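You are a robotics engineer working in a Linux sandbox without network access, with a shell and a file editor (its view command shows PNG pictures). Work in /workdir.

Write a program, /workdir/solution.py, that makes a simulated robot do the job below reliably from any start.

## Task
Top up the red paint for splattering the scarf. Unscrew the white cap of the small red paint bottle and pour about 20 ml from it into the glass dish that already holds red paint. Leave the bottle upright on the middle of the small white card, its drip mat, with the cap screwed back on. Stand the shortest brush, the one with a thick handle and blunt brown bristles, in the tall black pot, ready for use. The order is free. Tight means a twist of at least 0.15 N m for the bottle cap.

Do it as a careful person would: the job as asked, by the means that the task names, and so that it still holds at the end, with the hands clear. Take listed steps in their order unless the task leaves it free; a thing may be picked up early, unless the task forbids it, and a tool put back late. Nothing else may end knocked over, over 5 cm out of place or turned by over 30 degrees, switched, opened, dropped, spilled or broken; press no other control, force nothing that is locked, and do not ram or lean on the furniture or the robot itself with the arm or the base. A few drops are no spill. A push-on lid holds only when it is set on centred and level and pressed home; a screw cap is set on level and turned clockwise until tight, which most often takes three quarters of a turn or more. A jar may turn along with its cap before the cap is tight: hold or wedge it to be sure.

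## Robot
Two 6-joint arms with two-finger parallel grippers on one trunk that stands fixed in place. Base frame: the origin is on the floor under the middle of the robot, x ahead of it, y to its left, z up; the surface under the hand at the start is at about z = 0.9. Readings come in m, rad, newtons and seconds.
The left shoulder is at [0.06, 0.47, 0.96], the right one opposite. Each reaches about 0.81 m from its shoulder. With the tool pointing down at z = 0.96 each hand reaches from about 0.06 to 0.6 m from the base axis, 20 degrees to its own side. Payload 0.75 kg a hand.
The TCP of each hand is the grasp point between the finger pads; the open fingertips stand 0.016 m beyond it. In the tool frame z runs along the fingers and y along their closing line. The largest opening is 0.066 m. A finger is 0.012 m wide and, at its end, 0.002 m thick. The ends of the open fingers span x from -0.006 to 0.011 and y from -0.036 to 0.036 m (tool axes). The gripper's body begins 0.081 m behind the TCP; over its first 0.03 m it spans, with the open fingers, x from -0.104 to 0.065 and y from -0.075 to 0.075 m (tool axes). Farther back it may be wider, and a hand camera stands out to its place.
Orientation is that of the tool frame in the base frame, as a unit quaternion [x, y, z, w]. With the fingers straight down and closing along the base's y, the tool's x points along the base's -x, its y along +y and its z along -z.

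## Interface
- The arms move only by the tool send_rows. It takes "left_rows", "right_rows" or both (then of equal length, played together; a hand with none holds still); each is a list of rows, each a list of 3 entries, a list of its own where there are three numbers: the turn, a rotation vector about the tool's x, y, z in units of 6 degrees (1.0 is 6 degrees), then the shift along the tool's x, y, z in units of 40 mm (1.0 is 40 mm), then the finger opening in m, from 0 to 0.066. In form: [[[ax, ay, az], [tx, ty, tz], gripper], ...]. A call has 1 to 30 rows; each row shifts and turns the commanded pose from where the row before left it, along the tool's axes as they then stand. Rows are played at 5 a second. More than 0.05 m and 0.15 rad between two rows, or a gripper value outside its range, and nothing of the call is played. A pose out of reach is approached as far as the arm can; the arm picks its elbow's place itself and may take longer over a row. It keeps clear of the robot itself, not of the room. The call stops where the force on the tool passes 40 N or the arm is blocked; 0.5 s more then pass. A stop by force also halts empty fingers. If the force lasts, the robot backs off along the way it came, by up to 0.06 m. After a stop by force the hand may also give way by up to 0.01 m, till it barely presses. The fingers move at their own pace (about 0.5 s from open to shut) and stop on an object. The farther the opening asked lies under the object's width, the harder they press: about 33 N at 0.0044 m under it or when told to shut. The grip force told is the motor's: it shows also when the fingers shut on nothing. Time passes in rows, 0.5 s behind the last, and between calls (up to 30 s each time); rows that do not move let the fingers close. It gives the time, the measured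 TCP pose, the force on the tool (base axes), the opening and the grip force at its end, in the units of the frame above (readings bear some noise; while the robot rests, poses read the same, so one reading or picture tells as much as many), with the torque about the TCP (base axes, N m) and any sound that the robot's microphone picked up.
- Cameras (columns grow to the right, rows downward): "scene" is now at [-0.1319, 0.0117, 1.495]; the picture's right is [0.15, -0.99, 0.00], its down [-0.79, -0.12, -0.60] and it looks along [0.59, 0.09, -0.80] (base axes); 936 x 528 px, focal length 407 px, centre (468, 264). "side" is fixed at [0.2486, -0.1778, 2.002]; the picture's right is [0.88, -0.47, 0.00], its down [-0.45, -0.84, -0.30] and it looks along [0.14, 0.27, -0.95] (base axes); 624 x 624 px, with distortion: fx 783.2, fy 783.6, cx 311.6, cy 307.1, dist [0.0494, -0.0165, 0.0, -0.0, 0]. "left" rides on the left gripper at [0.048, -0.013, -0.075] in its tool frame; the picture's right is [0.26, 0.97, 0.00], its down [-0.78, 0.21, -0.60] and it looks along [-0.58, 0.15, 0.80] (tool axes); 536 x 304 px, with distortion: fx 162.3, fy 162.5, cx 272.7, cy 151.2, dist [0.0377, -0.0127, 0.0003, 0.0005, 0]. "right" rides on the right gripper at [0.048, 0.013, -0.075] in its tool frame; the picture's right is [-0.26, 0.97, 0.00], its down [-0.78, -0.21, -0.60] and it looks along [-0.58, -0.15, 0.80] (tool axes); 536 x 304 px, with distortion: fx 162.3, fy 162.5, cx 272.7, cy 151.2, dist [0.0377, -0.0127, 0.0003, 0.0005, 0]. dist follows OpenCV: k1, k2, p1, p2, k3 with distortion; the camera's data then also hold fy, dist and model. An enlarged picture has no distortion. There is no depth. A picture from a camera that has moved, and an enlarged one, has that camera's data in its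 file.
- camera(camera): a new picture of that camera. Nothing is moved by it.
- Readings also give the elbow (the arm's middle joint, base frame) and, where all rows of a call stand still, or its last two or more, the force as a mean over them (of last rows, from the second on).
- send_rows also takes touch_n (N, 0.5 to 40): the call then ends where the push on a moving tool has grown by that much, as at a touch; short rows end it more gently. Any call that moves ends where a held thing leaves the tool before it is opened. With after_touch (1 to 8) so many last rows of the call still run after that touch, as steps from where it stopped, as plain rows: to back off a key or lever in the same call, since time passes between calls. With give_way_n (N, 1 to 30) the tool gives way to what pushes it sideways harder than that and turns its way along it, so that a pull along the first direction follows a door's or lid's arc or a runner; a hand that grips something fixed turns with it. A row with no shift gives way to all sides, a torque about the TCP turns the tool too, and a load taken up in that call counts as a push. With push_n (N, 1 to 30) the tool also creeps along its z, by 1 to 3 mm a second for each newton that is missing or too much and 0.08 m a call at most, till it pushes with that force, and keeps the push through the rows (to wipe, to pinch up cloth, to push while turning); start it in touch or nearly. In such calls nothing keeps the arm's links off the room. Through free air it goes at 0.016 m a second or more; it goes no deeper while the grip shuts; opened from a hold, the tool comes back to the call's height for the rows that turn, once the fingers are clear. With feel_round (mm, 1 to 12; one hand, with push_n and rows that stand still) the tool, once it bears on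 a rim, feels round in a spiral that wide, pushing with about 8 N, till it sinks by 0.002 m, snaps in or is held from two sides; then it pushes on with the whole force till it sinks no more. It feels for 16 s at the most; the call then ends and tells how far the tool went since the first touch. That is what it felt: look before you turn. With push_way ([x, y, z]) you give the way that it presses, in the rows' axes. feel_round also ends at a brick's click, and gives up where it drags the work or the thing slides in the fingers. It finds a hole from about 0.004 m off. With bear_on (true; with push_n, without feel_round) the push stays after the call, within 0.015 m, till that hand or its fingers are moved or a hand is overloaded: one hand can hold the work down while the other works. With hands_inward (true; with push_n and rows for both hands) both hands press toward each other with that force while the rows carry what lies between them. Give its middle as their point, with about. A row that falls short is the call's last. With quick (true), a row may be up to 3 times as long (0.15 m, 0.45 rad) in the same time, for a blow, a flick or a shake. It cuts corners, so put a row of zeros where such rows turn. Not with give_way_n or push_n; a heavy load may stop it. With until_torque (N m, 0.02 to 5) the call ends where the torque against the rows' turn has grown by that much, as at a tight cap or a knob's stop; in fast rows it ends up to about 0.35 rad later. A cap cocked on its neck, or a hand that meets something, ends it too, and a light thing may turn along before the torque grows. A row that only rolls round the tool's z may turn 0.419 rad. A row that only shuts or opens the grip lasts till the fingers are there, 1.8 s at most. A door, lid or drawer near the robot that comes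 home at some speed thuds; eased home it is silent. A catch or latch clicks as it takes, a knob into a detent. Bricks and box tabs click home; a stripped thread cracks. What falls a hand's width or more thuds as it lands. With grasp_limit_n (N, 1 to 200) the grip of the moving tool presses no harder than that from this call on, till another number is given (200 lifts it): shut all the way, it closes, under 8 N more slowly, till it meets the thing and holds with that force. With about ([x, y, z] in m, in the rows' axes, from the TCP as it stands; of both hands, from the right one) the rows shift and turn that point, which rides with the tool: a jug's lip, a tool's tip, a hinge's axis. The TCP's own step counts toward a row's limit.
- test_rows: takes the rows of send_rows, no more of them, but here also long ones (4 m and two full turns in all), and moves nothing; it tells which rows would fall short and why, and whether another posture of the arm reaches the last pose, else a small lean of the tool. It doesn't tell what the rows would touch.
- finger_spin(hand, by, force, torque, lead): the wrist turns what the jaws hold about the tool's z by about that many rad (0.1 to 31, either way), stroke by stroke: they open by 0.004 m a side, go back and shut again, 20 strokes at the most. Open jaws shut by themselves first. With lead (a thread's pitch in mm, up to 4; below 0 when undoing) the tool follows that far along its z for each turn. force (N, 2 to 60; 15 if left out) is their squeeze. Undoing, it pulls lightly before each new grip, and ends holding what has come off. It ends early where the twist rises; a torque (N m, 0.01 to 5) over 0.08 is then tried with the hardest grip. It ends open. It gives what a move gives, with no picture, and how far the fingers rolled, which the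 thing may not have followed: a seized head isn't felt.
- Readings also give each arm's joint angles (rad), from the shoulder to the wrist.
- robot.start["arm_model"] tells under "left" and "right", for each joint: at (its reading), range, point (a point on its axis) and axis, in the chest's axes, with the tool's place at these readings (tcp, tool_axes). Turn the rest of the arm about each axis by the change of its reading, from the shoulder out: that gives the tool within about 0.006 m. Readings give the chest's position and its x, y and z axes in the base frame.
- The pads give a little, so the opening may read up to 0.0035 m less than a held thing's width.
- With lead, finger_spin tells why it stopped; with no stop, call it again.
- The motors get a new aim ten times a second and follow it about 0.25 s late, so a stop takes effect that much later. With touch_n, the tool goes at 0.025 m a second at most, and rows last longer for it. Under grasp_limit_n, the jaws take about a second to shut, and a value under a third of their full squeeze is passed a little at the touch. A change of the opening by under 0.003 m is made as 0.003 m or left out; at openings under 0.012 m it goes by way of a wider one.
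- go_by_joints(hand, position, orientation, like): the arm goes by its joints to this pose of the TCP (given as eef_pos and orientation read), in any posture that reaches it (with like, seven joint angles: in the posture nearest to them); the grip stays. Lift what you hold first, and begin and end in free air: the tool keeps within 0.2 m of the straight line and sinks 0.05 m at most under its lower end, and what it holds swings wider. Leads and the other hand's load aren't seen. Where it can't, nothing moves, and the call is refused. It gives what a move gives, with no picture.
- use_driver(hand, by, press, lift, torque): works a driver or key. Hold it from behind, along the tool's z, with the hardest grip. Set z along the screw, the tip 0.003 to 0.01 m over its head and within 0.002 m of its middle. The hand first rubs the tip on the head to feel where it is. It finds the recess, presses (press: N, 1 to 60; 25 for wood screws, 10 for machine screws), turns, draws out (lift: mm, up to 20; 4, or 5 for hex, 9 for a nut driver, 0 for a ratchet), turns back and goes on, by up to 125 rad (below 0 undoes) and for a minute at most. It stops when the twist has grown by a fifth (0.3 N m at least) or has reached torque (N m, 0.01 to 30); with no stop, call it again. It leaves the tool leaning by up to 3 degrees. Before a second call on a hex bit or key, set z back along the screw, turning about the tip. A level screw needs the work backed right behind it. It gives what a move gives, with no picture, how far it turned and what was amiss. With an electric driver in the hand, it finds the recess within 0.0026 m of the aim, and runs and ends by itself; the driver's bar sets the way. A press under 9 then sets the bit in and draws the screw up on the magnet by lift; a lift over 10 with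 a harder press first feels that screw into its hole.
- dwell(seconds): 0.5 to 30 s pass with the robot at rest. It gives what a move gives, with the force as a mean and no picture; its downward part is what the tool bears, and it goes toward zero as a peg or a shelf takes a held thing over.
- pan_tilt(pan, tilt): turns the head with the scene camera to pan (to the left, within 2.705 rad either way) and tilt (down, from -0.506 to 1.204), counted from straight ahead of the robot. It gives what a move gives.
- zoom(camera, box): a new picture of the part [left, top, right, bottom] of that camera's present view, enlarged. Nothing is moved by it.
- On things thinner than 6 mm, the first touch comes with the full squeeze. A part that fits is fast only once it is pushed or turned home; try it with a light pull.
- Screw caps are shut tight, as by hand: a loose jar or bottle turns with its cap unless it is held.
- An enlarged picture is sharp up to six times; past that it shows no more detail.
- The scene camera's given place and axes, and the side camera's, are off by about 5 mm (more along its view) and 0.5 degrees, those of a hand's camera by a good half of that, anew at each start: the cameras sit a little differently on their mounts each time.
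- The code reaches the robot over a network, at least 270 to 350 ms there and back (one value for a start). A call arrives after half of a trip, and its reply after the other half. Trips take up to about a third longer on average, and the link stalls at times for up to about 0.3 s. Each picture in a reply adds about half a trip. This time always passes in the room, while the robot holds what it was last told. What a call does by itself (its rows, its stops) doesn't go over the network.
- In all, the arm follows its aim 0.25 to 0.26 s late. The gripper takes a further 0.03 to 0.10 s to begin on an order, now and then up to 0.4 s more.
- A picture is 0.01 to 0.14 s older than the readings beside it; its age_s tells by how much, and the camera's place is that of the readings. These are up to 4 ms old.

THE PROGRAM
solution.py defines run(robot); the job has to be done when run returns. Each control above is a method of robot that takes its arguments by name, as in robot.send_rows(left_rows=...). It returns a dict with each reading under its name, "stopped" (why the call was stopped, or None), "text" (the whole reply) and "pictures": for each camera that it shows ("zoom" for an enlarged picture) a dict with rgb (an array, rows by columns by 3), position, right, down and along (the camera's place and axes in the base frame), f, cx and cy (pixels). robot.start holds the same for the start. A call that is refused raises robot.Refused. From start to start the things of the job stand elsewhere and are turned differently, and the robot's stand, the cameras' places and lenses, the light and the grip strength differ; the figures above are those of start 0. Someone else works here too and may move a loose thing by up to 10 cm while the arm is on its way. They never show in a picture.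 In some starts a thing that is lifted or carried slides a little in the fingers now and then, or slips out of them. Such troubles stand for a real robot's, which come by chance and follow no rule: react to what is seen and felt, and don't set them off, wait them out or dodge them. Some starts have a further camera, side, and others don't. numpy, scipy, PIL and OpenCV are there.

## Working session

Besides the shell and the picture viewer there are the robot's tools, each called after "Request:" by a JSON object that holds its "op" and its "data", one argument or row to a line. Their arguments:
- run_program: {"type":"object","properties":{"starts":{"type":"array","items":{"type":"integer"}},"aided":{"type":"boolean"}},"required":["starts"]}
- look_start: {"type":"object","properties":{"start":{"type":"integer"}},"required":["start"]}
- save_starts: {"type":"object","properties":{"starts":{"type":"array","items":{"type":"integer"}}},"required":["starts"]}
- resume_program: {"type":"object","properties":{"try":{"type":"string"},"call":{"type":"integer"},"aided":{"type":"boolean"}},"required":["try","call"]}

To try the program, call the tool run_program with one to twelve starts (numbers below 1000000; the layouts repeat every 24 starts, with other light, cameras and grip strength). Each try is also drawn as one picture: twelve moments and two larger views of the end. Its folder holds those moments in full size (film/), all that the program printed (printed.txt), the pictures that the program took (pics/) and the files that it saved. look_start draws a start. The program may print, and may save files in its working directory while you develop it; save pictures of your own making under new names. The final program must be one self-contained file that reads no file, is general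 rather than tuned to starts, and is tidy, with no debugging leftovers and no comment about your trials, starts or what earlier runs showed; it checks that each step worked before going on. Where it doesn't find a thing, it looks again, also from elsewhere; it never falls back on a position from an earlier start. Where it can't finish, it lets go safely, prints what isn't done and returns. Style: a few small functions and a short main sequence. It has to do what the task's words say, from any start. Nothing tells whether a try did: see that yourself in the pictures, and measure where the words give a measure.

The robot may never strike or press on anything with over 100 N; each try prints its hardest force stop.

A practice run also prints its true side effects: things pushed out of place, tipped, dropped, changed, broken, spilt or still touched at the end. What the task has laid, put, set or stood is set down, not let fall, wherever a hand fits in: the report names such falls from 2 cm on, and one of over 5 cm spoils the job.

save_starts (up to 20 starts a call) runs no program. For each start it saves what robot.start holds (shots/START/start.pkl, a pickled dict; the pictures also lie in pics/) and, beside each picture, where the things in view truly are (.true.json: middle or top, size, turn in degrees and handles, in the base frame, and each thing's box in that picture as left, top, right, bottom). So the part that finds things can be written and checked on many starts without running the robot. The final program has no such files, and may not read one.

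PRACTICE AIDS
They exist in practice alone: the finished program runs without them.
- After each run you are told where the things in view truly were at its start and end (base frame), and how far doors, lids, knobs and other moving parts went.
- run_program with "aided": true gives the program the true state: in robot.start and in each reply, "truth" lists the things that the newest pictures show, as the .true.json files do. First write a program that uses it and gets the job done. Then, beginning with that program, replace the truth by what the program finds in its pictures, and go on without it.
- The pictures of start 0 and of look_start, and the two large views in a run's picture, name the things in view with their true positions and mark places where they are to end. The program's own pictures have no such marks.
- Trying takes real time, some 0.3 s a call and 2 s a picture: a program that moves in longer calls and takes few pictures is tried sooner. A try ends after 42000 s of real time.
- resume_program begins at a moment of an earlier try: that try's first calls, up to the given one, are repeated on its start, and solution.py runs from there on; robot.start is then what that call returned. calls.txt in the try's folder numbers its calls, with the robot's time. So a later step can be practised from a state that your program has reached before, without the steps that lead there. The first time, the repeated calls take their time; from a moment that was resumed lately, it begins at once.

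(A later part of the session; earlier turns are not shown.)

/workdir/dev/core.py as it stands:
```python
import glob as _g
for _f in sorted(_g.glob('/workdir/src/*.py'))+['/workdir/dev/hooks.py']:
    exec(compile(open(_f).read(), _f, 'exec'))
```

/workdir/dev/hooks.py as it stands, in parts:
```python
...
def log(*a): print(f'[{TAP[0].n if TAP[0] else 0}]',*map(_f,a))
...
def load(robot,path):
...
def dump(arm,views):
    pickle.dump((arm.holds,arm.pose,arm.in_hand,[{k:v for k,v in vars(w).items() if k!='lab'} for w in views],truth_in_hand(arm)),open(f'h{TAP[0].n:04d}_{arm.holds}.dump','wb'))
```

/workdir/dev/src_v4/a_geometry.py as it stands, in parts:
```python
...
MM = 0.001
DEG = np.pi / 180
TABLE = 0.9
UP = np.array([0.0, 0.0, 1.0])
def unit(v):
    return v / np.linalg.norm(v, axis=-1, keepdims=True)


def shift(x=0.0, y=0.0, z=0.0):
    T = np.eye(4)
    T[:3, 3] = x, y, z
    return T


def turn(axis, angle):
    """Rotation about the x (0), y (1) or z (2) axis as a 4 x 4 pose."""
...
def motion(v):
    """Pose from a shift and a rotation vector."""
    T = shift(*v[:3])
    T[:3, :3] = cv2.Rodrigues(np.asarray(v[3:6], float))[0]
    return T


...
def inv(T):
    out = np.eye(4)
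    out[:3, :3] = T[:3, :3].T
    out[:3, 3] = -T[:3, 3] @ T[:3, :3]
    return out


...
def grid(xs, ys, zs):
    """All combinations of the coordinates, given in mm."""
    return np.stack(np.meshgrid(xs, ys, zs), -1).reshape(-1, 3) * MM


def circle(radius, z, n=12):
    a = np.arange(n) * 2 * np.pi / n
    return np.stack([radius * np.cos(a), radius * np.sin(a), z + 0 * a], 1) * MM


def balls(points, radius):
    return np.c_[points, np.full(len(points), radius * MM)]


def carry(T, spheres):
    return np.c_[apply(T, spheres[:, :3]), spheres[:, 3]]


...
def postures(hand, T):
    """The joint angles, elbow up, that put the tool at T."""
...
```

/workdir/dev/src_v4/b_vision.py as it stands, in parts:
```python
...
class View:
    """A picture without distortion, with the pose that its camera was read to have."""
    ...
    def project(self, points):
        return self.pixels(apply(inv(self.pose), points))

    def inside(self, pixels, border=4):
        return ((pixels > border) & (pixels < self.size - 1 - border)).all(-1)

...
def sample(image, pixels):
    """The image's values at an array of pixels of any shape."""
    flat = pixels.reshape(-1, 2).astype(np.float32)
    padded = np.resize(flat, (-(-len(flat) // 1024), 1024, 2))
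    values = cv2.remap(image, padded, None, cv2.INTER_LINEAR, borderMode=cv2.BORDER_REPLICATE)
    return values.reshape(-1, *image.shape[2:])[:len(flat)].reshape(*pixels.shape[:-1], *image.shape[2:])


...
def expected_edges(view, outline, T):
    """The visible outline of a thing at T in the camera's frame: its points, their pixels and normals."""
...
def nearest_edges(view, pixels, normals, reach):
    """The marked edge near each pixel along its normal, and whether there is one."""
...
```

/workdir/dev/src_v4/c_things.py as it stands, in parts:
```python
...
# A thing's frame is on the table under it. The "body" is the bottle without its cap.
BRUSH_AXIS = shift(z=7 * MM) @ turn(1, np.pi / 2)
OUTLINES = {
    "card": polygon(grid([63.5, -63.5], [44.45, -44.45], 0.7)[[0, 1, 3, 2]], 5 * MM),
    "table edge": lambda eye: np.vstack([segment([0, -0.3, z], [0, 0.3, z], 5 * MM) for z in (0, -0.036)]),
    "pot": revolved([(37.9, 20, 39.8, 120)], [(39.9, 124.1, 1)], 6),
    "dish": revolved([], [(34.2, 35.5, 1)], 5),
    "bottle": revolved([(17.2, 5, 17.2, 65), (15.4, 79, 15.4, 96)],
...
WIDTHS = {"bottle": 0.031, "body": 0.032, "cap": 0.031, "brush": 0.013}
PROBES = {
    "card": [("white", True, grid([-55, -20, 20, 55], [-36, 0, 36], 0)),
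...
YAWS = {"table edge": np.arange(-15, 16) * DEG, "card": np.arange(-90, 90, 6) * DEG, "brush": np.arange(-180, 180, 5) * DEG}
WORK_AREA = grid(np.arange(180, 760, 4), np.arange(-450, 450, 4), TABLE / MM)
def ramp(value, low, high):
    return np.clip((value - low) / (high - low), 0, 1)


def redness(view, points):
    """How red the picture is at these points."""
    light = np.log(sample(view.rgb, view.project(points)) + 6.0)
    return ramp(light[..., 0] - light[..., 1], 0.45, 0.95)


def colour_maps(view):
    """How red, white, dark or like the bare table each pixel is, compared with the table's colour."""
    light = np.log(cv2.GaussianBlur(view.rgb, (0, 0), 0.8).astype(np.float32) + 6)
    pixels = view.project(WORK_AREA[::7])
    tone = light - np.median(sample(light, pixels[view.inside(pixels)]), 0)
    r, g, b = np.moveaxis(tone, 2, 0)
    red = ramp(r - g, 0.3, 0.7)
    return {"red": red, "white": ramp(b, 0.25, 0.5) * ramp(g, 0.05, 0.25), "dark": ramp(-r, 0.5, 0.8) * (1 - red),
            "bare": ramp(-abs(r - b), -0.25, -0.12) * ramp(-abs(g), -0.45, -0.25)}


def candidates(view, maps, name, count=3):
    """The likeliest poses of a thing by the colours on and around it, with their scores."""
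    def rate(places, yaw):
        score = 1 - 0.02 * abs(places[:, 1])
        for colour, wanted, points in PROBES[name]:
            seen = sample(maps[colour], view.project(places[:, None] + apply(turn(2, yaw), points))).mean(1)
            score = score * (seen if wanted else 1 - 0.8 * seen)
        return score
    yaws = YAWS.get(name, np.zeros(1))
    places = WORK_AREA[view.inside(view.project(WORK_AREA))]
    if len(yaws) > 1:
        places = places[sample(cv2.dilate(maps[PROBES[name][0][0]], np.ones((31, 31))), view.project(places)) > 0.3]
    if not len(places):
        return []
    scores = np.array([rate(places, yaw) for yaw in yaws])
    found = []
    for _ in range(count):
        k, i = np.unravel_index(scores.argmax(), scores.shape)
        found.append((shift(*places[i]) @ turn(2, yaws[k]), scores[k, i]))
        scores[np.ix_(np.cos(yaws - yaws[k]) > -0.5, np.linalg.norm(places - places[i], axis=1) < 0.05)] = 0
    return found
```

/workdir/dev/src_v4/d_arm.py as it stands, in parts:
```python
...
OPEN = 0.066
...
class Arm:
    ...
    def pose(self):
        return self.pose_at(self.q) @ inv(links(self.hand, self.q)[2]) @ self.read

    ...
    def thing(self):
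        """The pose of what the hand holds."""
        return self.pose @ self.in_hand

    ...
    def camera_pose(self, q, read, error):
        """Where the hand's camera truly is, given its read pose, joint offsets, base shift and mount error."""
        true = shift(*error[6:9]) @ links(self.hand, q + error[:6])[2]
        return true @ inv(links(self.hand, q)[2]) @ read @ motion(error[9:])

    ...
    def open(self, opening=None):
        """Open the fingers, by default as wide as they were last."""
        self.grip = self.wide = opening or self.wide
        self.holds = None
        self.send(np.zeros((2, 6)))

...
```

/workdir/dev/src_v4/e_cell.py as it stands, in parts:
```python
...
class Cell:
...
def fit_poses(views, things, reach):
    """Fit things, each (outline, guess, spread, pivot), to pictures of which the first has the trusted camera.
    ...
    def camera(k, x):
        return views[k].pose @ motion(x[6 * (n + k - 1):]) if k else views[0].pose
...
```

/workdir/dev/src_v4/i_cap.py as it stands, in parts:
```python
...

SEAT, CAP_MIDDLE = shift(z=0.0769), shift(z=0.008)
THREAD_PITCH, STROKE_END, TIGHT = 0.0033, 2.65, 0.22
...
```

```bash
cd /workdir/dev && cat > pv.py <<'E'
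"""views rebuilt from a run's saved pictures"""
from core import *
import json,glob,re
def pic(run,n):
    f=glob.glob(f'/workdir/runs/{run}/pics/{n:03d}_*.png')[0]; d=json.load(open(f[:-4]+'.json'))
    d={k:(np.array(v) if isinstance(v,list) else v) for k,v in d.items()}; d['rgb']=cv2.imread(f)[...,::-1].copy(); return d,f.split('_')[-1][:-4]
def cell_at(run,call):
    fs=[f for f in sorted(glob.glob(f'/workdir/runs/{run}/c*.pkl')) if int(f.split('/')[-1][1:5])<=call]
    return load(None,fs[-1]),pickle.load(open(fs[-1],'rb'))[3]
def mount(hand):
    s=pickle.load(open('/workdir/shots/0/start.pkl','rb')); R=shift(*s[hand+'_eef_pos']); R[:3,:3]=Rotation.from_quat(s[hand+'_orientation']).as_matrix()
    return inv(R)@View(s['pictures'][hand]).read
def mount_of(run,hand):
    s=pickle.load(open(f'/workdir/shots/{run.split("start")[1]}/start.pkl','rb')); R=shift(*s[hand+'_eef_pos']); R[:3,:3]=Rotation.from_quat(s[hand+'_orientation']).as_matrix()
    return inv(R)@View(s['pictures'][hand]).read
def hand_view(run,call,cell,opening):
    d,hand=pic(run,call+1); v=View(d); arm=getattr(cell,hand)
    arm.read=v.read@inv(mount_of(run,hand)); arm.q=min(postures(hand,arm.read),key=lambda q:abs(q[3])); arm.opening=opening; arm.holds=None
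    v.pose=arm.camera_pose(arm.q,v.read,arm.error)
    v.blockers=carry(inv(v.pose),arm.balls())+[0,0,0,2*MM]; v.blockers=v.blockers[v.blockers[:,2]>v.blockers[:,3]+5*MM]
    return v,arm
def scene_view(run,call,cell):
    d,_=pic(run,call+1); v=View(d); v.pose=v.read@motion(cell.head); return v
def lines(run,pat):
    return [(int(m.group(1)),m.group(2)) for m in re.finditer(r'^\[(\d+)\] ('+pat+'.*)$',open(f'/workdir/runs/{run}/printed.txt').read(),re.M)]
E
cat > t23.py <<'E'
from pv import *
for s in range(12,24):
    run=f'032_start{s}'; k=0
    L=lines(run,'look bottle|grasp bottle left')
    for i,(c,t) in enumerate(L):
        if t.startswith('grasp'): print('   ',t); continue
        cell,tr=cell_at(run,c)
        try: v,arm=hand_view(run,c,cell,OPEN)
        except Exception as e: print(run,c,e); continue
        if arm.hand!='left' or abs(arm.pose[2,2])>0.2: continue
        back=0.06 if not (k and c-k<12) else 0.035; k=c
        guess=shift(*(arm.pose@shift(z=back))[:2,3],TABLE)
        out=[]
        for sp in ([.02,.02,1e-6,1e-6,1e-6,1e-6],[.02,.02,.005,1e-6,1e-6,1e-6],[.02,.02,.005,.02,.02,1e-6]):
            (p,),(h,)=fit_poses([v],[(OUTLINES['bottle'],guess,sp,shift(z=.04))],30)
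            m=(p@shift(z=.04))[:3,3]-(guess@shift(z=.04))[:3,3]
            out.append(f'{np.round(m/MM,1)} {np.round(p[:2,2]/DEG,1) if sp[3]>.01 else ""} {h:.2f}')
        print(s,c,back,' | '.join(out))
E
python t23.py
```

```text
    grasp bottle left 0.0283 31.6
    grasp bottle left 0.0314 17.1
    grasp bottle left 0.0286 29.1
    grasp bottle left 0.0294 19.4
    grasp bottle left 0.0285 33.1
    grasp bottle left 0.0276 32.2
    grasp bottle left 0.0273 18.7
    grasp bottle left 0.028 32
    grasp bottle left 0.0294 17.9
    grasp bottle left 0.0294 18.7
    grasp bottle left 0.0297 18.4
    grasp bottle left 0.0294 18.5
    grasp bottle left 0.0277 19.1
    grasp bottle left 0.0288 33.2
    grasp bottle left 0.0285 26.5
    grasp bottle left 0.0278 26.4
    grasp bottle left 0.0259 29.8
```

```bash
cd /workdir/dev && ls ../runs/032_start12/pics | grep png | sed -n '60,100p' | tr '\n' ' '; grep -n 'camera\|zoom' ../runs/032_start12/calls.txt | sed -n '55,96p' | cut -d: -f1 | tr '\n' ' '
```

```text
169_zoom.png 170_zoom.png 171_zoom.png 172_zoom.png 173_zoom.png 174_zoom.png 175_zoom.png 176_zoom.png 182_right.png 188_right.png 199_right.png 200_zoom.png 205_right.png 206_zoom.png 207_zoom.png 208_zoom.png 223_zoom.png 225_zoom.png 226_zoom.png 227_zoom.png 228_zoom.png 229_zoom.png 230_zoom.png 231_zoom.png 232_zoom.png 233_zoom.png 239_right.png 244_zoom.png 245_zoom.png 246_zoom.png 247_zoom.png 248_zoom.png 249_zoom.png 256_right.png 263_right.png 274_right.png 275_zoom.png 279_right.png 280_zoom.png 302_zoom.png 303_zoom.png 138 139 140 141 142 143 144 145 146 151 157 167 168 172 173 174 175 189 190 191 192 193 194 195 196 197 198 204 208 209 210 211 212 213 219 226 236 237 241 242 262 263 
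```

```bash
cd /workdir/dev && python - <<'E'
s=open('pv.py').read()
s=s.replace('''def pic(run,n):
    f=glob.glob(f'/workdir/runs/{run}/pics/{n:03d}_*.png')[0];''','''def pic(run,call):
    cs=[int(l.split()[0]) for l in open(f'/workdir/runs/{run}/calls.txt') if l.split()[-1] in('camera','zoom')]
    fs=sorted([f for f in glob.glob(f'/workdir/runs/{run}/pics/*.png') if not f.split('/')[-1].startswith('000')],key=lambda f:int(f.split('/')[-1].split('_')[0]))
    assert len(cs)>=len(fs),(len(cs),len(fs))
    f=fs[cs.index(call)];''').replace('call+1','call')
open('pv.py','w').write(s)
E
for s in 12 13 19; do grep -c 'camera\|zoom' ../runs/032_start$s/calls.txt; ls ../runs/032_start$s/pics/*.png | wc -l; done; python t23.py
```

```text
209
213
173
177
177
181
    grasp bottle left 0.0283 31.6
    grasp bottle left 0.0314 17.1
    grasp bottle left 0.0286 29.1
    grasp bottle left 0.0294 19.4
    grasp bottle left 0.0285 33.1
    grasp bottle left 0.0276 32.2
    grasp bottle left 0.0273 18.7
    grasp bottle left 0.028 32
    grasp bottle left 0.0294 17.9
    grasp bottle left 0.0294 18.7
    grasp bottle left 0.0297 18.4
    grasp bottle left 0.0294 18.5
    grasp bottle left 0.0277 19.1
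    grasp bottle left 0.0288 33.2
    grasp bottle left 0.0285 26.5
    grasp bottle left 0.0278 26.4
    grasp bottle left 0.0259 29.8
```

```bash
cd /workdir/dev && sed -i "s/\\\\\] ('+pat+'\.\*)/\\\\] ((?:'+pat+').*)/" pv.py && tail -1 pv.py && python t23.py
```

```text
    return [(int(m.group(1)),m.group(2)) for m in re.finditer(r'^\[(\d+)\] ((?:'+pat+').*)$',open(f'/workdir/runs/{run}/printed.txt').read(),re.M)]
032_start12 204 min() iterable argument is empty
12 275 0.06 [3.6 0.5 0. ]  0.83 | [3.8 0.5 0.1]  0.83 | [ 3.5  0.4 -0. ] [0.3 0.7] 0.86
12 282 0.035 [-1.5 -0.7  0. ]  0.64 | [-2.4 -0.6 -0.8]  0.70 | [-1.2 -0.8 -0.4] [-1.2  0.5] 0.73
    grasp bottle left 0.0283 31.6
    grasp bottle left 0.0314 17.1
13 251 0.06 [ 0.1 -4.6 -0. ]  0.67 | [ 0.1 -4.6 -0. ]  0.65 | [-0.3 -4.5 -0.1] [0.1 0.4] 0.69
13 259 0.035 [1.2 0.6 0. ]  0.59 | [ 4.4  1.6 -2.1]  0.60 | [ 4.6  1.7 -1.9] [-0.6  0.2] 0.65
    grasp bottle left 0.0286 29.1
    grasp bottle left 0.0294 19.4
14 237 0.06 [ 0.7 -0.3  0. ]  0.75 | [ 1.4 -0.3  0.6]  0.86 | [ 2.5 -0.5  1. ] [-0.9  0.4] 0.86
14 248 0.035 [-0.3  0.6  0. ]  0.79 | [-1.2  0.6 -1. ]  0.77 | [ 0.4  0.5 -0.5] [-1.6  0.3] 0.81
    grasp bottle left 0.0285 33.1
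15 202 0.06 [27.7  8.3 -0. ]  0.57 | [  9.    4.9 -11.8]  0.73 | [  9.1   5.  -11.8] [0.1 0. ] 0.77
15 208 0.035 [-1.2 -0.3 -0. ]  0.82 | [-1.4 -0.3 -0.2]  0.78 | [0.4 0.2 0.6] [-1.6 -0.7] 0.89
    grasp bottle left 0.0276 32.2
    grasp bottle left 0.0273 18.7
17 322 0.06 [ 2.3  0.  -0. ]  0.66 | [ 1.7  0.1 -0.4]  0.70 | [2.6 0.  0.2] [-1.   0.3] 0.71
17 328 0.035 [-1.1  0.3 -0. ]  0.63 | [1.8 0.2 1.8]  0.76 | [1.6 0.2 2. ] [-1.  -0.1] 0.82
    grasp bottle left 0.028 32
    grasp bottle left 0.0294 17.9
    grasp bottle left 0.0294 18.7
    grasp bottle left 0.0297 18.4
    grasp bottle left 0.0294 18.5
    grasp bottle left 0.0277 19.1
20 314 0.06 [ 1.7  1.4 -0. ]  0.70 | [ 1.6  1.4 -0. ]  0.71 | [1.6 1.4 0.1] [-0.1  0.4] 0.73
20 320 0.035 [-0.3  0.   0. ]  0.58 | [1.2 0.4 1.7]  0.70 | [1.4 0.4 1.8] [-0.2 -0.1] 0.68
    grasp bottle left 0.0288 33.2
21 209 0.06 [ 0.  2. -0.]  0.84 | [-0.9  2.1 -0.7]  0.85 | [-0.5  2.  -0.4] [-0.6  0.2] 0.87
21 215 0.035 [ 0.2  0.5 -0. ]  0.82 | [-0.2  0.4 -0.3]  0.77 | [0.9 0.6 0.4] [-1.2 -0.2] 0.90
    grasp bottle left 0.0285 26.5
22 212 0.06 [-0.3  0.1  0. ]  0.55 | [0.2 0.2 0.3]  0.54 | [0.6 0.4 0.4] [-0.3  0.4] 0.54
22 219 0.035 [11.1  1.9  0. ]  0.41 | [ 4.8  0.5 -4.6]  0.59 | [ 4.6  0.5 -4.8] [0.3 0. ] 0.58
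    grasp bottle left 0.0278 26.4
23 208 0.06 [ 6.3 -1.3 -0. ]  0.43 | [15.1 -1.2 -6.3]  0.55 | [15.3 -1.2 -6.3] [0.4 0.2] 0.57
23 218 0.035 [ 2.4  0.1 -0. ]  0.51 | [ 3.   0.  -6.5]  0.52 | [ 2.7 -0.  -6.6] [1.  0.1] 0.57
23 241 0.06 [-2.3 -1.7  0. ]  0.54 | [-0.  -1.6  1.7]  0.61 | [-0.6 -1.6  1.4] [0.1 0.6] 0.62
23 251 0.035 [9.6 1.  0. ]  0.52 | [ 2.4  0.4 -2.1]  0.61 | [ 2.8  0.4 -1.8] [-0.9  0. ] 0.62
    grasp bottle left 0.0259 29.8
```

```bash
cd /workdir/dev && cat >> pv.py <<'E'
def overlay(v,outline,pose,size=400,text=''):
    pts,px,nr=expected_edges(v,outline,inv(v.pose)@pose); im=v.rgb[...,::-1].copy()
    if len(px):
        e,ok=nearest_edges(v,px,nr,3); hit=ok&(np.linalg.norm(e-px,axis=1)<1.5)
        for a,h in zip(px,hit): cv2.circle(im,tuple(np.round(a*8).astype(int)),10,(0,255,0) if h else (255,0,255),-1,cv2.LINE_AA,3)
    c=(px.min(0)+px.max(0))/2 if len(px) else v.size/2; h=int(min(max(100,np.ptp(px,axis=0).max()*.7 if len(px) else 999),v.size[1]/2))
    c=np.clip(c,h,v.size-h).astype(int)
    im=cv2.resize(im[c[1]-h:c[1]+h,c[0]-h:c[0]+h],(size,size),interpolation=cv2.INTER_AREA); cv2.putText(im,text,(5,20),0,.6,(0,255,255),2); return im
def show(ims,cols=4):
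    while len(ims)%cols: ims.append(0*ims[0])
    cv2.imwrite('/workdir/dev/m.png',np.vstack([np.hstack(ims[i:i+cols]) for i in range(0,len(ims),cols)]))
E
cat > t24.py <<'E'
from pv import *
ims=[]
for s,c,back in [(22,212,.06),(22,219,.035),(23,208,.06),(23,218,.035),(13,251,.06),(13,259,.035),(15,202,.06),(21,215,.035)]:
    run=f'032_start{s}'; cell,tr=cell_at(run,c); v,arm=hand_view(run,c,cell,OPEN)
    guess=shift(*(arm.pose@shift(z=back))[:2,3],TABLE)
    (p,),(h,)=fit_poses([v],[(OUTLINES['bottle'],guess,[.02,.02,.005,.02,.02,1e-6],shift(z=.04))],30)
    ims.append(overlay(v,OUTLINES['bottle'],p,text=f'{s} {c} {h:.2f}'))
show(ims)
E
python t24.py
```

```text
(no output)
```

View /workdir/dev/m.png

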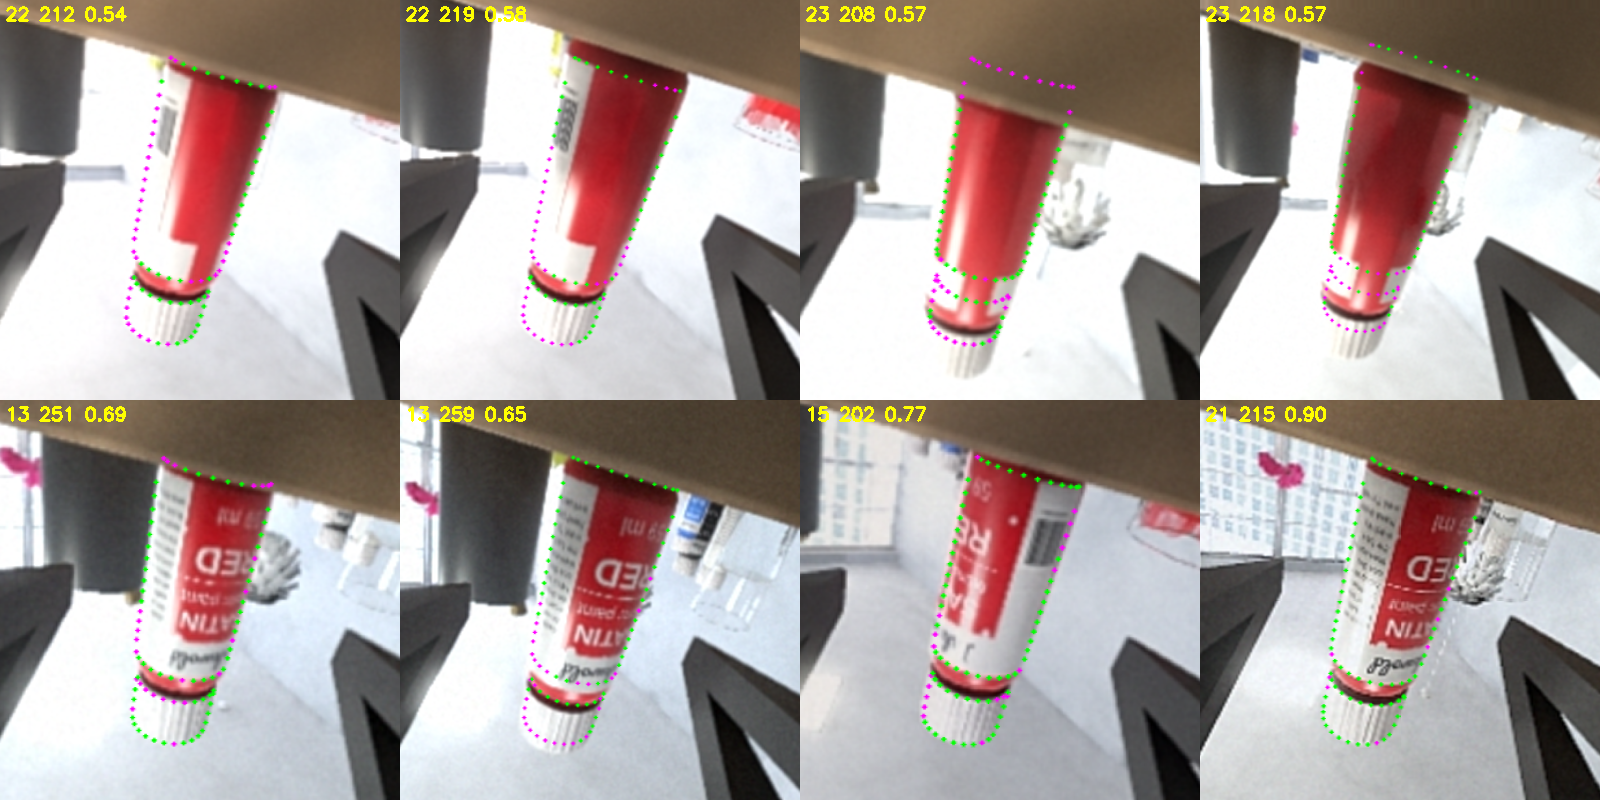

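```bash
cd /workdir/dev && cat >> pv.py <<'E'
def overview_before(run,call,cell):
    cs=[int(l.split()[0]) for l in open(f'/workdir/runs/{run}/calls.txt') if l.split()[-1]=='zoom' and int(l.split()[0])<=call]
    for c in cs[::-1]:
        d,_=pic(run,c)
        if d['f']<1100: return c,scene_view(run,c,cell)
E
cat > t25.py <<'E'
from pv import *
ims=[]; data=[]
for s in range(12,24):
    run=f'032_start{s}'; last=None
    for c,t in lines(run,'search bottle'):
        m=re.findall(r'[-\d.]+',t)
        if 'None' in t: xy=None
        else: xy=np.array([float(m[1]),float(m[2])])
        cell,tr=cell_at(run,c+30 if c<30 else c)
        oc,v=overview_before(run,c,cell)
        if xy is None or last is None or np.linalg.norm(xy-last)>.02:
            data.append((run,oc,c,xy,float(m[0])))
            if xy is not None:
                last=xy; p=v.project(np.r_[xy,TABLE+.05]).astype(int)
                im=cv2.resize(v.rgb[max(0,p[1]-60):p[1]+60,p[0]-40:p[0]+40,::-1],(160,240),interpolation=cv2.INTER_CUBIC); cv2.putText(im,f'{s} {c} {m[0][:4]}',(2,14),0,.5,(0,255,0),2); ims.append(im)
pickle.dump(data,open('bs.pkl','wb')); print(len(data),[(d[0],d[2]) for d in data if d[3] is None]); show(ims,10)
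E
python t25.py
```

```text
74 [('032_start12', 761), ('032_start19', 185), ('032_start19', 189), ('032_start19', 193), ('032_start19', 205), ('032_start19', 209), ('032_start19', 213), ('032_start19', 225), ('032_start19', 229), ('032_start19', 233), ('032_start19', 245), ('032_start19', 249), ('032_start19', 253), ('032_start19', 265), ('032_start19', 269), ('032_start19', 273), ('032_start19', 285), ('032_start19', 289), ('032_start19', 293), ('032_start19', 305), ('032_start19', 309), ('032_start19', 313), ('032_start21', 267), ('032_start21', 270), ('032_start21', 273), ('032_start21', 284), ('032_start21', 287), ('032_start21', 290), ('032_start21', 301), ('032_start21', 304), ('032_start21', 307), ('032_start21', 318), ('032_start21', 321), ('032_start21', 324), ('032_start21', 335), ('032_start21', 338), ('032_start21', 341), ('032_start21', 352), ('032_start21', 355), ('032_start21', 358), ('032_start21', 369), ('032_start21', 372), ('032_start21', 375)]
```

View /workdir/dev/m.png

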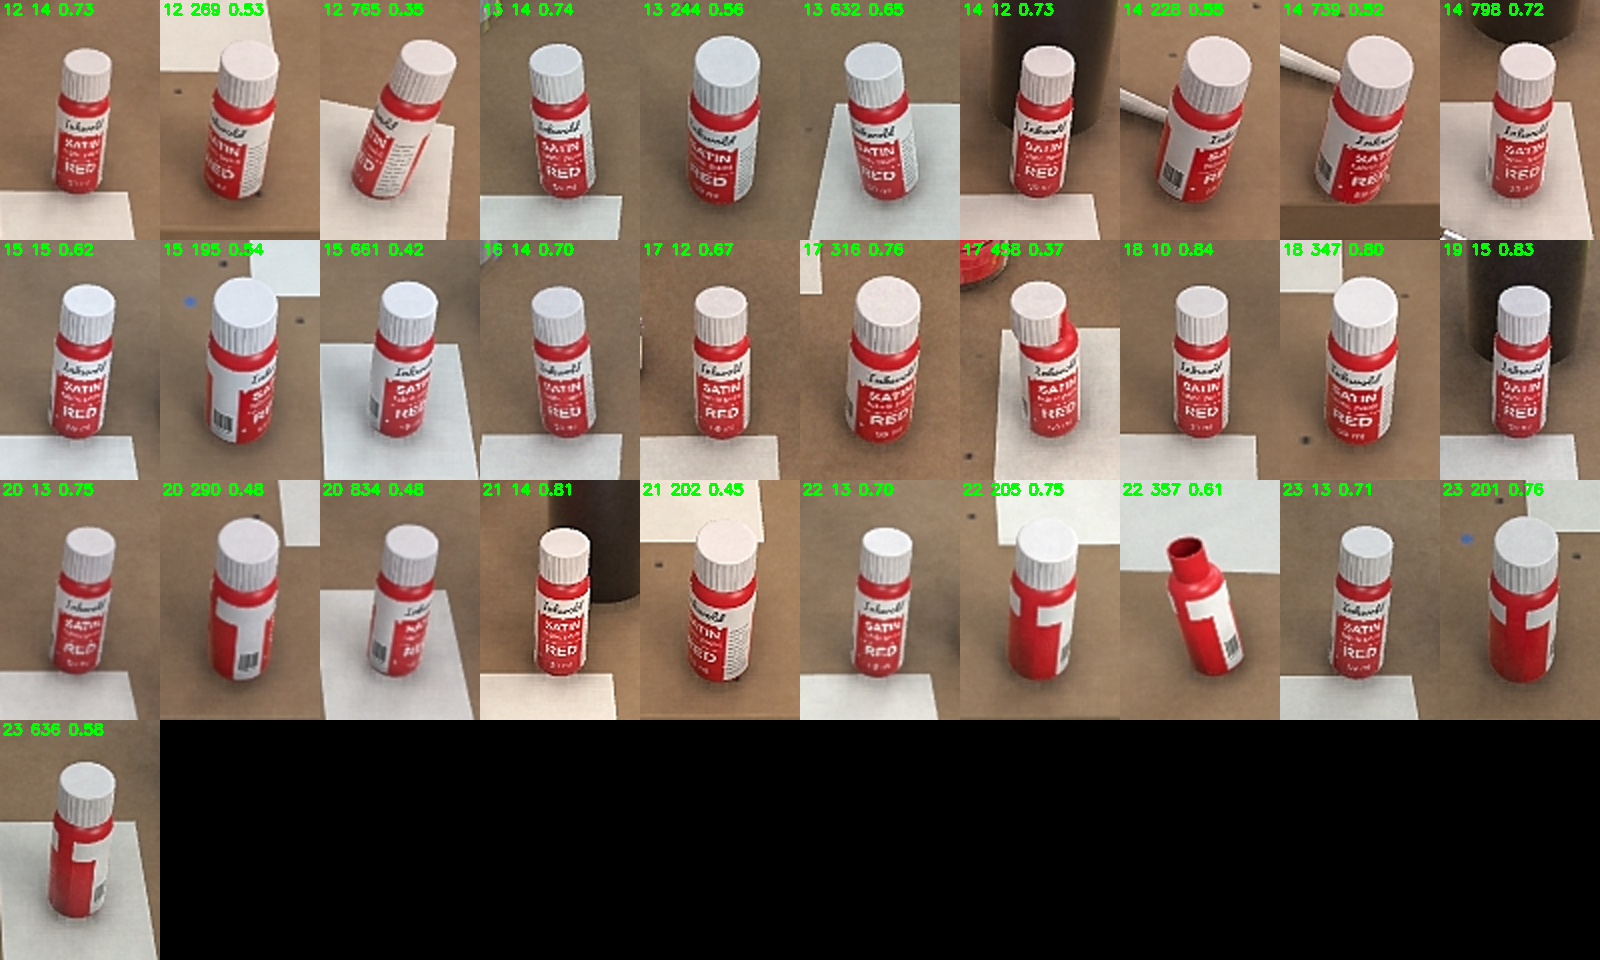

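```bash
cd /workdir && python - <<'E'
import re
p='src/c_things.py'; s=open(p).read()
a=s.index('PROBES = {'); b=s.index('YAWS = ')
s=s[:a]+'''RED_BOTTLE = [("red", 0.9, np.vstack([arc(16.9, 67.5), arc(15.5, 72)])), ("red", 0.35, np.vstack([arc(17, z) for z in (3, 15, 30)])),
              ("red", 0, grid(0, [-21, 21], [5, 25, 45, 67]))]
# A probe is a colour, the share of its points that should have it, and these points.
PROBES = {
    "card": [("white", 1, grid([-55, -20, 20, 55], [-36, 0, 36], 0)),
             ("white", 0, np.vstack([grid([-40, 0, 40], [-54, 54], 0), grid([-74, 74], [-34, 34], 0)]))],
    "table edge": [("bare", 1, grid([-12, 5, 25], [-300, -150, 0, 150, 300], 0)),
                   ("bare", 0, grid([-4, -25], [-300, -150, 0, 150, 300], -36))],
    "pot": [("dark", 1, grid(0, [-30, -10, 10, 30], [10, 50, 90])), ("dark", 1, circle(28, 124)),
            ("dark", 0, np.vstack([grid(0, [-52, 52], [20, 70, 120]), grid([-54], [-15, 15], 0)]))],
    "dish": [("red", 1, circle(23, 20)), ("red", 1, circle(8, 20, 4)), ("red", 0, circle(44, 20))],
    "bottle": RED_BOTTLE + [("white", 0.9, grid(0, [-9, 0, 9], [86, 98])), ("red", 0, np.vstack([arc(15.4, 80), arc(15.4, 88)]))],
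    "body": RED_BOTTLE + [("red", 0.9, np.vstack([arc(10, 82), arc(10, 91)])), ("red", 0, grid(0, [-15, 15], [84, 92]))],
    "cap": [("white", 1, circle(11, 21)), ("bare", 1, circle(27, 0)[3:10]), ("white", 0, circle(26, 21))],
    "brush": [("white", 1, grid([-69, -60, -40, -20, 0, 15, 35, 46], 0, 9)), ("white", 0, grid([-60, -30, 0, 30], -14, 9)),
              ("white", 0, grid([-60, -30, 0, 30], 14, 9)), ("white", 0, grid([-82, 60, 70], 0, 9))],
}
'''+s[b:]
a=s.index('def redness')
b=s.index('def colour_maps')
s=s[:a]+'''def red_map(view):
    """How red each pixel is."""
    light = np.log(view.rgb.astype(np.float32) + 6)
    return ramp(light[..., 0] - light[..., 1], 0.45, 0.95)


def redness(view, points):
    return sample(red_map(view), view.project(points))


'''+s[b:]
a=s.index('def candidates')
s=s[:a]+'''def likeness(view, maps, name, places, yaw=None):
    """How well the colours on and around each of the places fit a thing. With no yaw, its x points away from the camera."""
    x = unit((places - view.pose[:3, 3]) * [1, 1, 0]) if yaw is None else turn(2, yaw)[:3, 0] + 0 * places
    axes, score = np.stack([x, np.cross(UP, x), UP + 0 * x], 1), 1
    for colour, share, points in PROBES[name]:
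        if colour in maps:
            seen = sample(maps[colour], view.project(places[:, None] + points @ axes)).mean(1)
            score = score * (np.minimum(seen / share, 0.9 + 0.1 * seen) if share else 1 - 0.8 * seen)
    return score


def candidates(view, maps, name, count=3):
    """The likeliest poses of a thing by its colours, with their scores."""
    places = WORK_AREA[view.inside(view.project(WORK_AREA))]
    if name in YAWS:
        places = places[sample(cv2.dilate(maps[PROBES[name][0][0]], np.ones((31, 31))), view.project(places)) > 0.3]
    if not len(places):
        return []
    scores = np.array([likeness(view, maps, name, places, yaw) for yaw in YAWS.get(name, [None])]) * (1 - 0.02 * abs(places[:, 1]))
    yaws, found = YAWS.get(name, np.zeros(1)), []
    for _ in range(count):
        k, i = np.unravel_index(scores.argmax(), scores.shape)
        found.append((shift(*places[i]) @ turn(2, yaws[k]), scores[k, i]))
        scores[np.ix_(np.cos(yaws - yaws[k]) > -0.5, np.linalg.norm(places - places[i], axis=1) < 0.05)] = 0
    return found


def on_red(view, name, guess):
    """The pose of the bottle, shifted across the line of sight so that its red parts lie on the picture's."""
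    across = np.linalg.svd([(guess @ SEAT - view.pose)[:3, 3]])[2][1:]
    places = guess[:3, 3] + grid(np.arange(-18, 19), np.arange(-18, 19), 0)[:, :2] @ across
    score = likeness(view, {"red": red_map(view)}, name, places)
    return shift(*np.average(places, 0, np.maximum(score - 0.9 * score.max(), 1e-9)))
'''
s=s.replace('BRUSH_AXIS = ','SEAT = shift(z=76.9 * MM)\nBRUSH_AXIS = ')
open(p,'w').write(s)
p='src/a_geometry.py'; s=open(p).read()
s=s.replace('''def balls(points''','''def arc(radius, z):
    """Points on the side of a circle that faces -x."""
    return circle(radius, z, 14)[5:10]


def balls(points''')
open(p,'w').write(s)
p='src/i_cap.py'; s=open(p).read()
s=s.replace('SEAT, CAP_MIDDLE = shift(z=0.0769), shift(z=0.008)','CAP_MIDDLE = shift(z=0.008)')
open(p,'w').write(s)
E
cd dev && cat > t26.py <<'E'
from pv import *
import time
for run,oc,c,xy,sc in pickle.load(open('bs.pkl','rb')):
    if xy is None and c not in(761,185,267): continue
    cell,tr=cell_at(run,c+30 if c<30 else c); v=scene_view(run,oc,cell); t=time.time()
    cs=candidates(v,colour_maps(v),'body' if (run,c)==('032_start22',357) else 'bottle')
    print(run[-2:],c,sc,[(round(float(s),2), xy is not None and round(np.linalg.norm(g[:2,3]-xy)*1e3)) for g,s in cs],round(time.time()-t,1))
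E
python t26.py
cat > t24.py <<'E'
from pv import *
ims=[]
for s in range(12,24):
    run=f'032_start{s}'; k=0
    for c,t in lines(run,'look bottle'):
        cell,tr=cell_at(run,c)
        try: v,arm=hand_view(run,c,cell,OPEN)
        except Exception as e: continue
        if arm.hand!='left' or abs(arm.pose[2,2])>0.2: continue
        back=0.06 if not (k and c-k<12) else 0.035; k=c
        guess=shift(*(arm.pose@shift(z=back))[:2,3],TABLE)
        g=on_red(v,'bottle',guess)
        (p,),(h,)=fit_poses([v],[(OUTLINES['bottle'],g,[.003,.003,.003,.02,.02,1e-6],shift(z=.07))],8)
        m=(p@shift(z=.04))[:3,3]-(guess@shift(z=.04))[:3,3]
        print(s,c,back,np.round((g-guess)[:3,3]/MM,1),np.round(m/MM,1),np.round(p[:2,2]/DEG,1),round(h,2))
        ims.append(overlay(v,OUTLINES['bottle'],p,270,text=f'{s} {c} {h:.2f}'))
show(ims,6)
E
python t24.py
```

```text
12 14 0.7376 [(0.97, 2), (0.0, 553), (0.0, 553)] 0.2
12 269 0.5333 [(0.86, 3), (0.0, 403), (0.0, 403)] 0.1
12 761 0.33 [(0.73, False), (0.0, False), (0.0, False)] 0.1
12 765 0.3551 [(0.78, 4), (0.0, 441), (0.0, 441)] 0.1
13 14 0.744 [(0.97, 1), (0.05, 195), (0.0, 646)] 0.1
13 244 0.5676 [(0.95, 1), (0.06, 283), (0.0, 424)] 0.1
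13 632 0.6515 [(0.9, 1), (0.06, 135), (0.0, 614)] 0.1
14 12 0.7375 [(0.94, 1), (0.0, 474), (0.0, 474)] 0.2
14 228 0.5564 [(0.75, 4), (0.0, 308), (0.0, 308)] 0.1
14 739 0.5227 [(0.76, 4), (0.0, 309), (0.0, 309)] 0.2
14 798 0.7207 [(0.92, 3), (0.0, 438), (0.0, 438)] 0.1
15 15 0.6281 [(0.96, 2), (0.06, 211), (0.0, 473)] 0.1
15 195 0.5493 [(0.75, 4), (0.05, 140), (0.0, 422)] 0.1
15 661 0.4244 [(0.9, 4), (0.04, 176), (0.0, 431)] 0.1
16 14 0.7095 [(0.93, 3), (0.03, 183), (0.0, 628)] 0.1
17 12 0.6772 [(0.97, 2), (0.02, 81), (0.0, 119)] 0.1
17 316 0.7657 [(0.81, 3), (0.01, 309), (0.0, 291)] 0.1
17 458 0.3767 [(0.73, 3), (0.01, 150), (0.0, 137)] 0.1
18 10 0.8433 [(0.96, 0), (0.05, 199), (0.0, 553)] 0.1
18 347 0.8048 [(0.88, 2), (0.06, 213), (0.0, 422)] 0.2
19 15 0.8362 [(0.96, 1), (0.45, 202), (0.0, 516)] 0.1
19 185 0.33 [(0.48, False), (0.12, False), (0.0, False)] 0.2
20 13 0.755 [(0.96, 2), (0.0, 484), (0.0, 484)] 0.2
20 290 0.4881 [(0.93, 1), (0.0, 417), (0.0, 417)] 0.1
20 834 0.4899 [(0.76, 4), (0.0, 429), (0.0, 429)] 0.1
21 14 0.818 [(0.97, 1), (0.0, 110), (0.0, 539)] 0.2
21 202 0.4588 [(0.87, 2), (0.0, 273), (0.0, 421)] 0.1
21 267 0.33 [(0.0, False), (0.0, False), (0.0, False)] 0.2
22 13 0.7023 [(0.94, 2), (0.52, 212), (0.0, 516)] 0.1
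22 205 0.7515 [(0.83, 4), (0.54, 253), (0.0, 419)] 0.1
22 357 0.6192 [(0.95, 13), (0.32, 170), (0.02, 41)] 0.2
23 13 0.7156 [(0.91, 3), (0.13, 241), (0.0, 487)] 0.1
23 201 0.7624 [(0.93, 2), (0.18, 237), (0.0, 423)] 0.1
23 636 0.583 [(0.93, 1), (0.21, 222), (0.0, 432)] 0.1
12 275 0.06 [ 0.5 -0.4 -0.8] [ 3.3  0.5 -0.2] [0.4 0.7] 0.87
12 282 0.035 [ 10.8  10.7 -13.4] [ 14.1  11.5 -13.1] [ 0.3 -0.3] 0.38
13 251 0.06 [-0.3 -4.2  0.9] [ 0.1 -4.5 -0. ] [-0.   0.5] 0.7
13 259 0.035 [-0.   0.1 -0. ] [ 4.6  1.7 -2. ] [-0.6  0.2] 0.65
14 237 0.06 [-0.2  0.5  0.4] [ 1.3 -0.4  0.5] [-0.   0.5] 0.82
14 248 0.035 [  6.1 -12.1 -11.9] [  5.9 -15.9 -14. ] [-0.2  0. ] 0.29
15 202 0.06 [  8.1   4.1 -11.4] [  7.9   5.2 -12.2] [ 0.8 -0.3] 0.7
15 208 0.035 [-1.2 -0.1  1.6] [0.4 0.1 0.6] [-1.5 -0.8] 0.9
17 322 0.06 [ 0.3 -0.3 -0.4] [ 2.1  0.1 -0.1] [-0.6  0.3] 0.7
17 328 0.035 [ 1.9  1.3 -2.8] [-2.4  0.3 -1.1] [ 0.3 -0.3] 0.7
20 314 0.06 [-0.1  1.6 -0. ] [1.2 1.5 0. ] [0.  0.5] 0.69
20 320 0.035 [-0.6  0.1  0.8] [1.3 0.4 1.7] [-0.1 -0.2] 0.67
21 209 0.06 [-0.5  0.9  0.9] [-0.4  2.  -0.4] [-0.6  0.2] 0.88
21 215 0.035 [-0.3  1.8  0.5] [0.9 0.6 0.4] [-1.1 -0.2] 0.86
22 212 0.06 [-0.4 -1.1  0.7] [0.6 0.4 0.4] [-0.4  0.4] 0.53
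22 219 0.035 [ 3.6 -1.1 -4.5] [ 4.6  0.4 -4.8] [ 0.4 -0. ] 0.58
23 208 0.06 [  9.8  -2.1 -14.7] [ 14.2  -1.1 -15.5] [-0.1  0.2] 0.47
23 218 0.035 [  9.4  -2.6 -13.6] [  2.2  -0.1 -16.6] [ 0.9 -0.1] 0.48
23 241 0.06 [  9.8  -2.8 -14.8] [ 10.2  -1.5 -15.5] [0.1 0.3] 0.49
23 251 0.035 [ 10.4  -0.2 -14.7] [ 10.1   0.9 -16.9] [ 0.2 -0.2] 0.49
```

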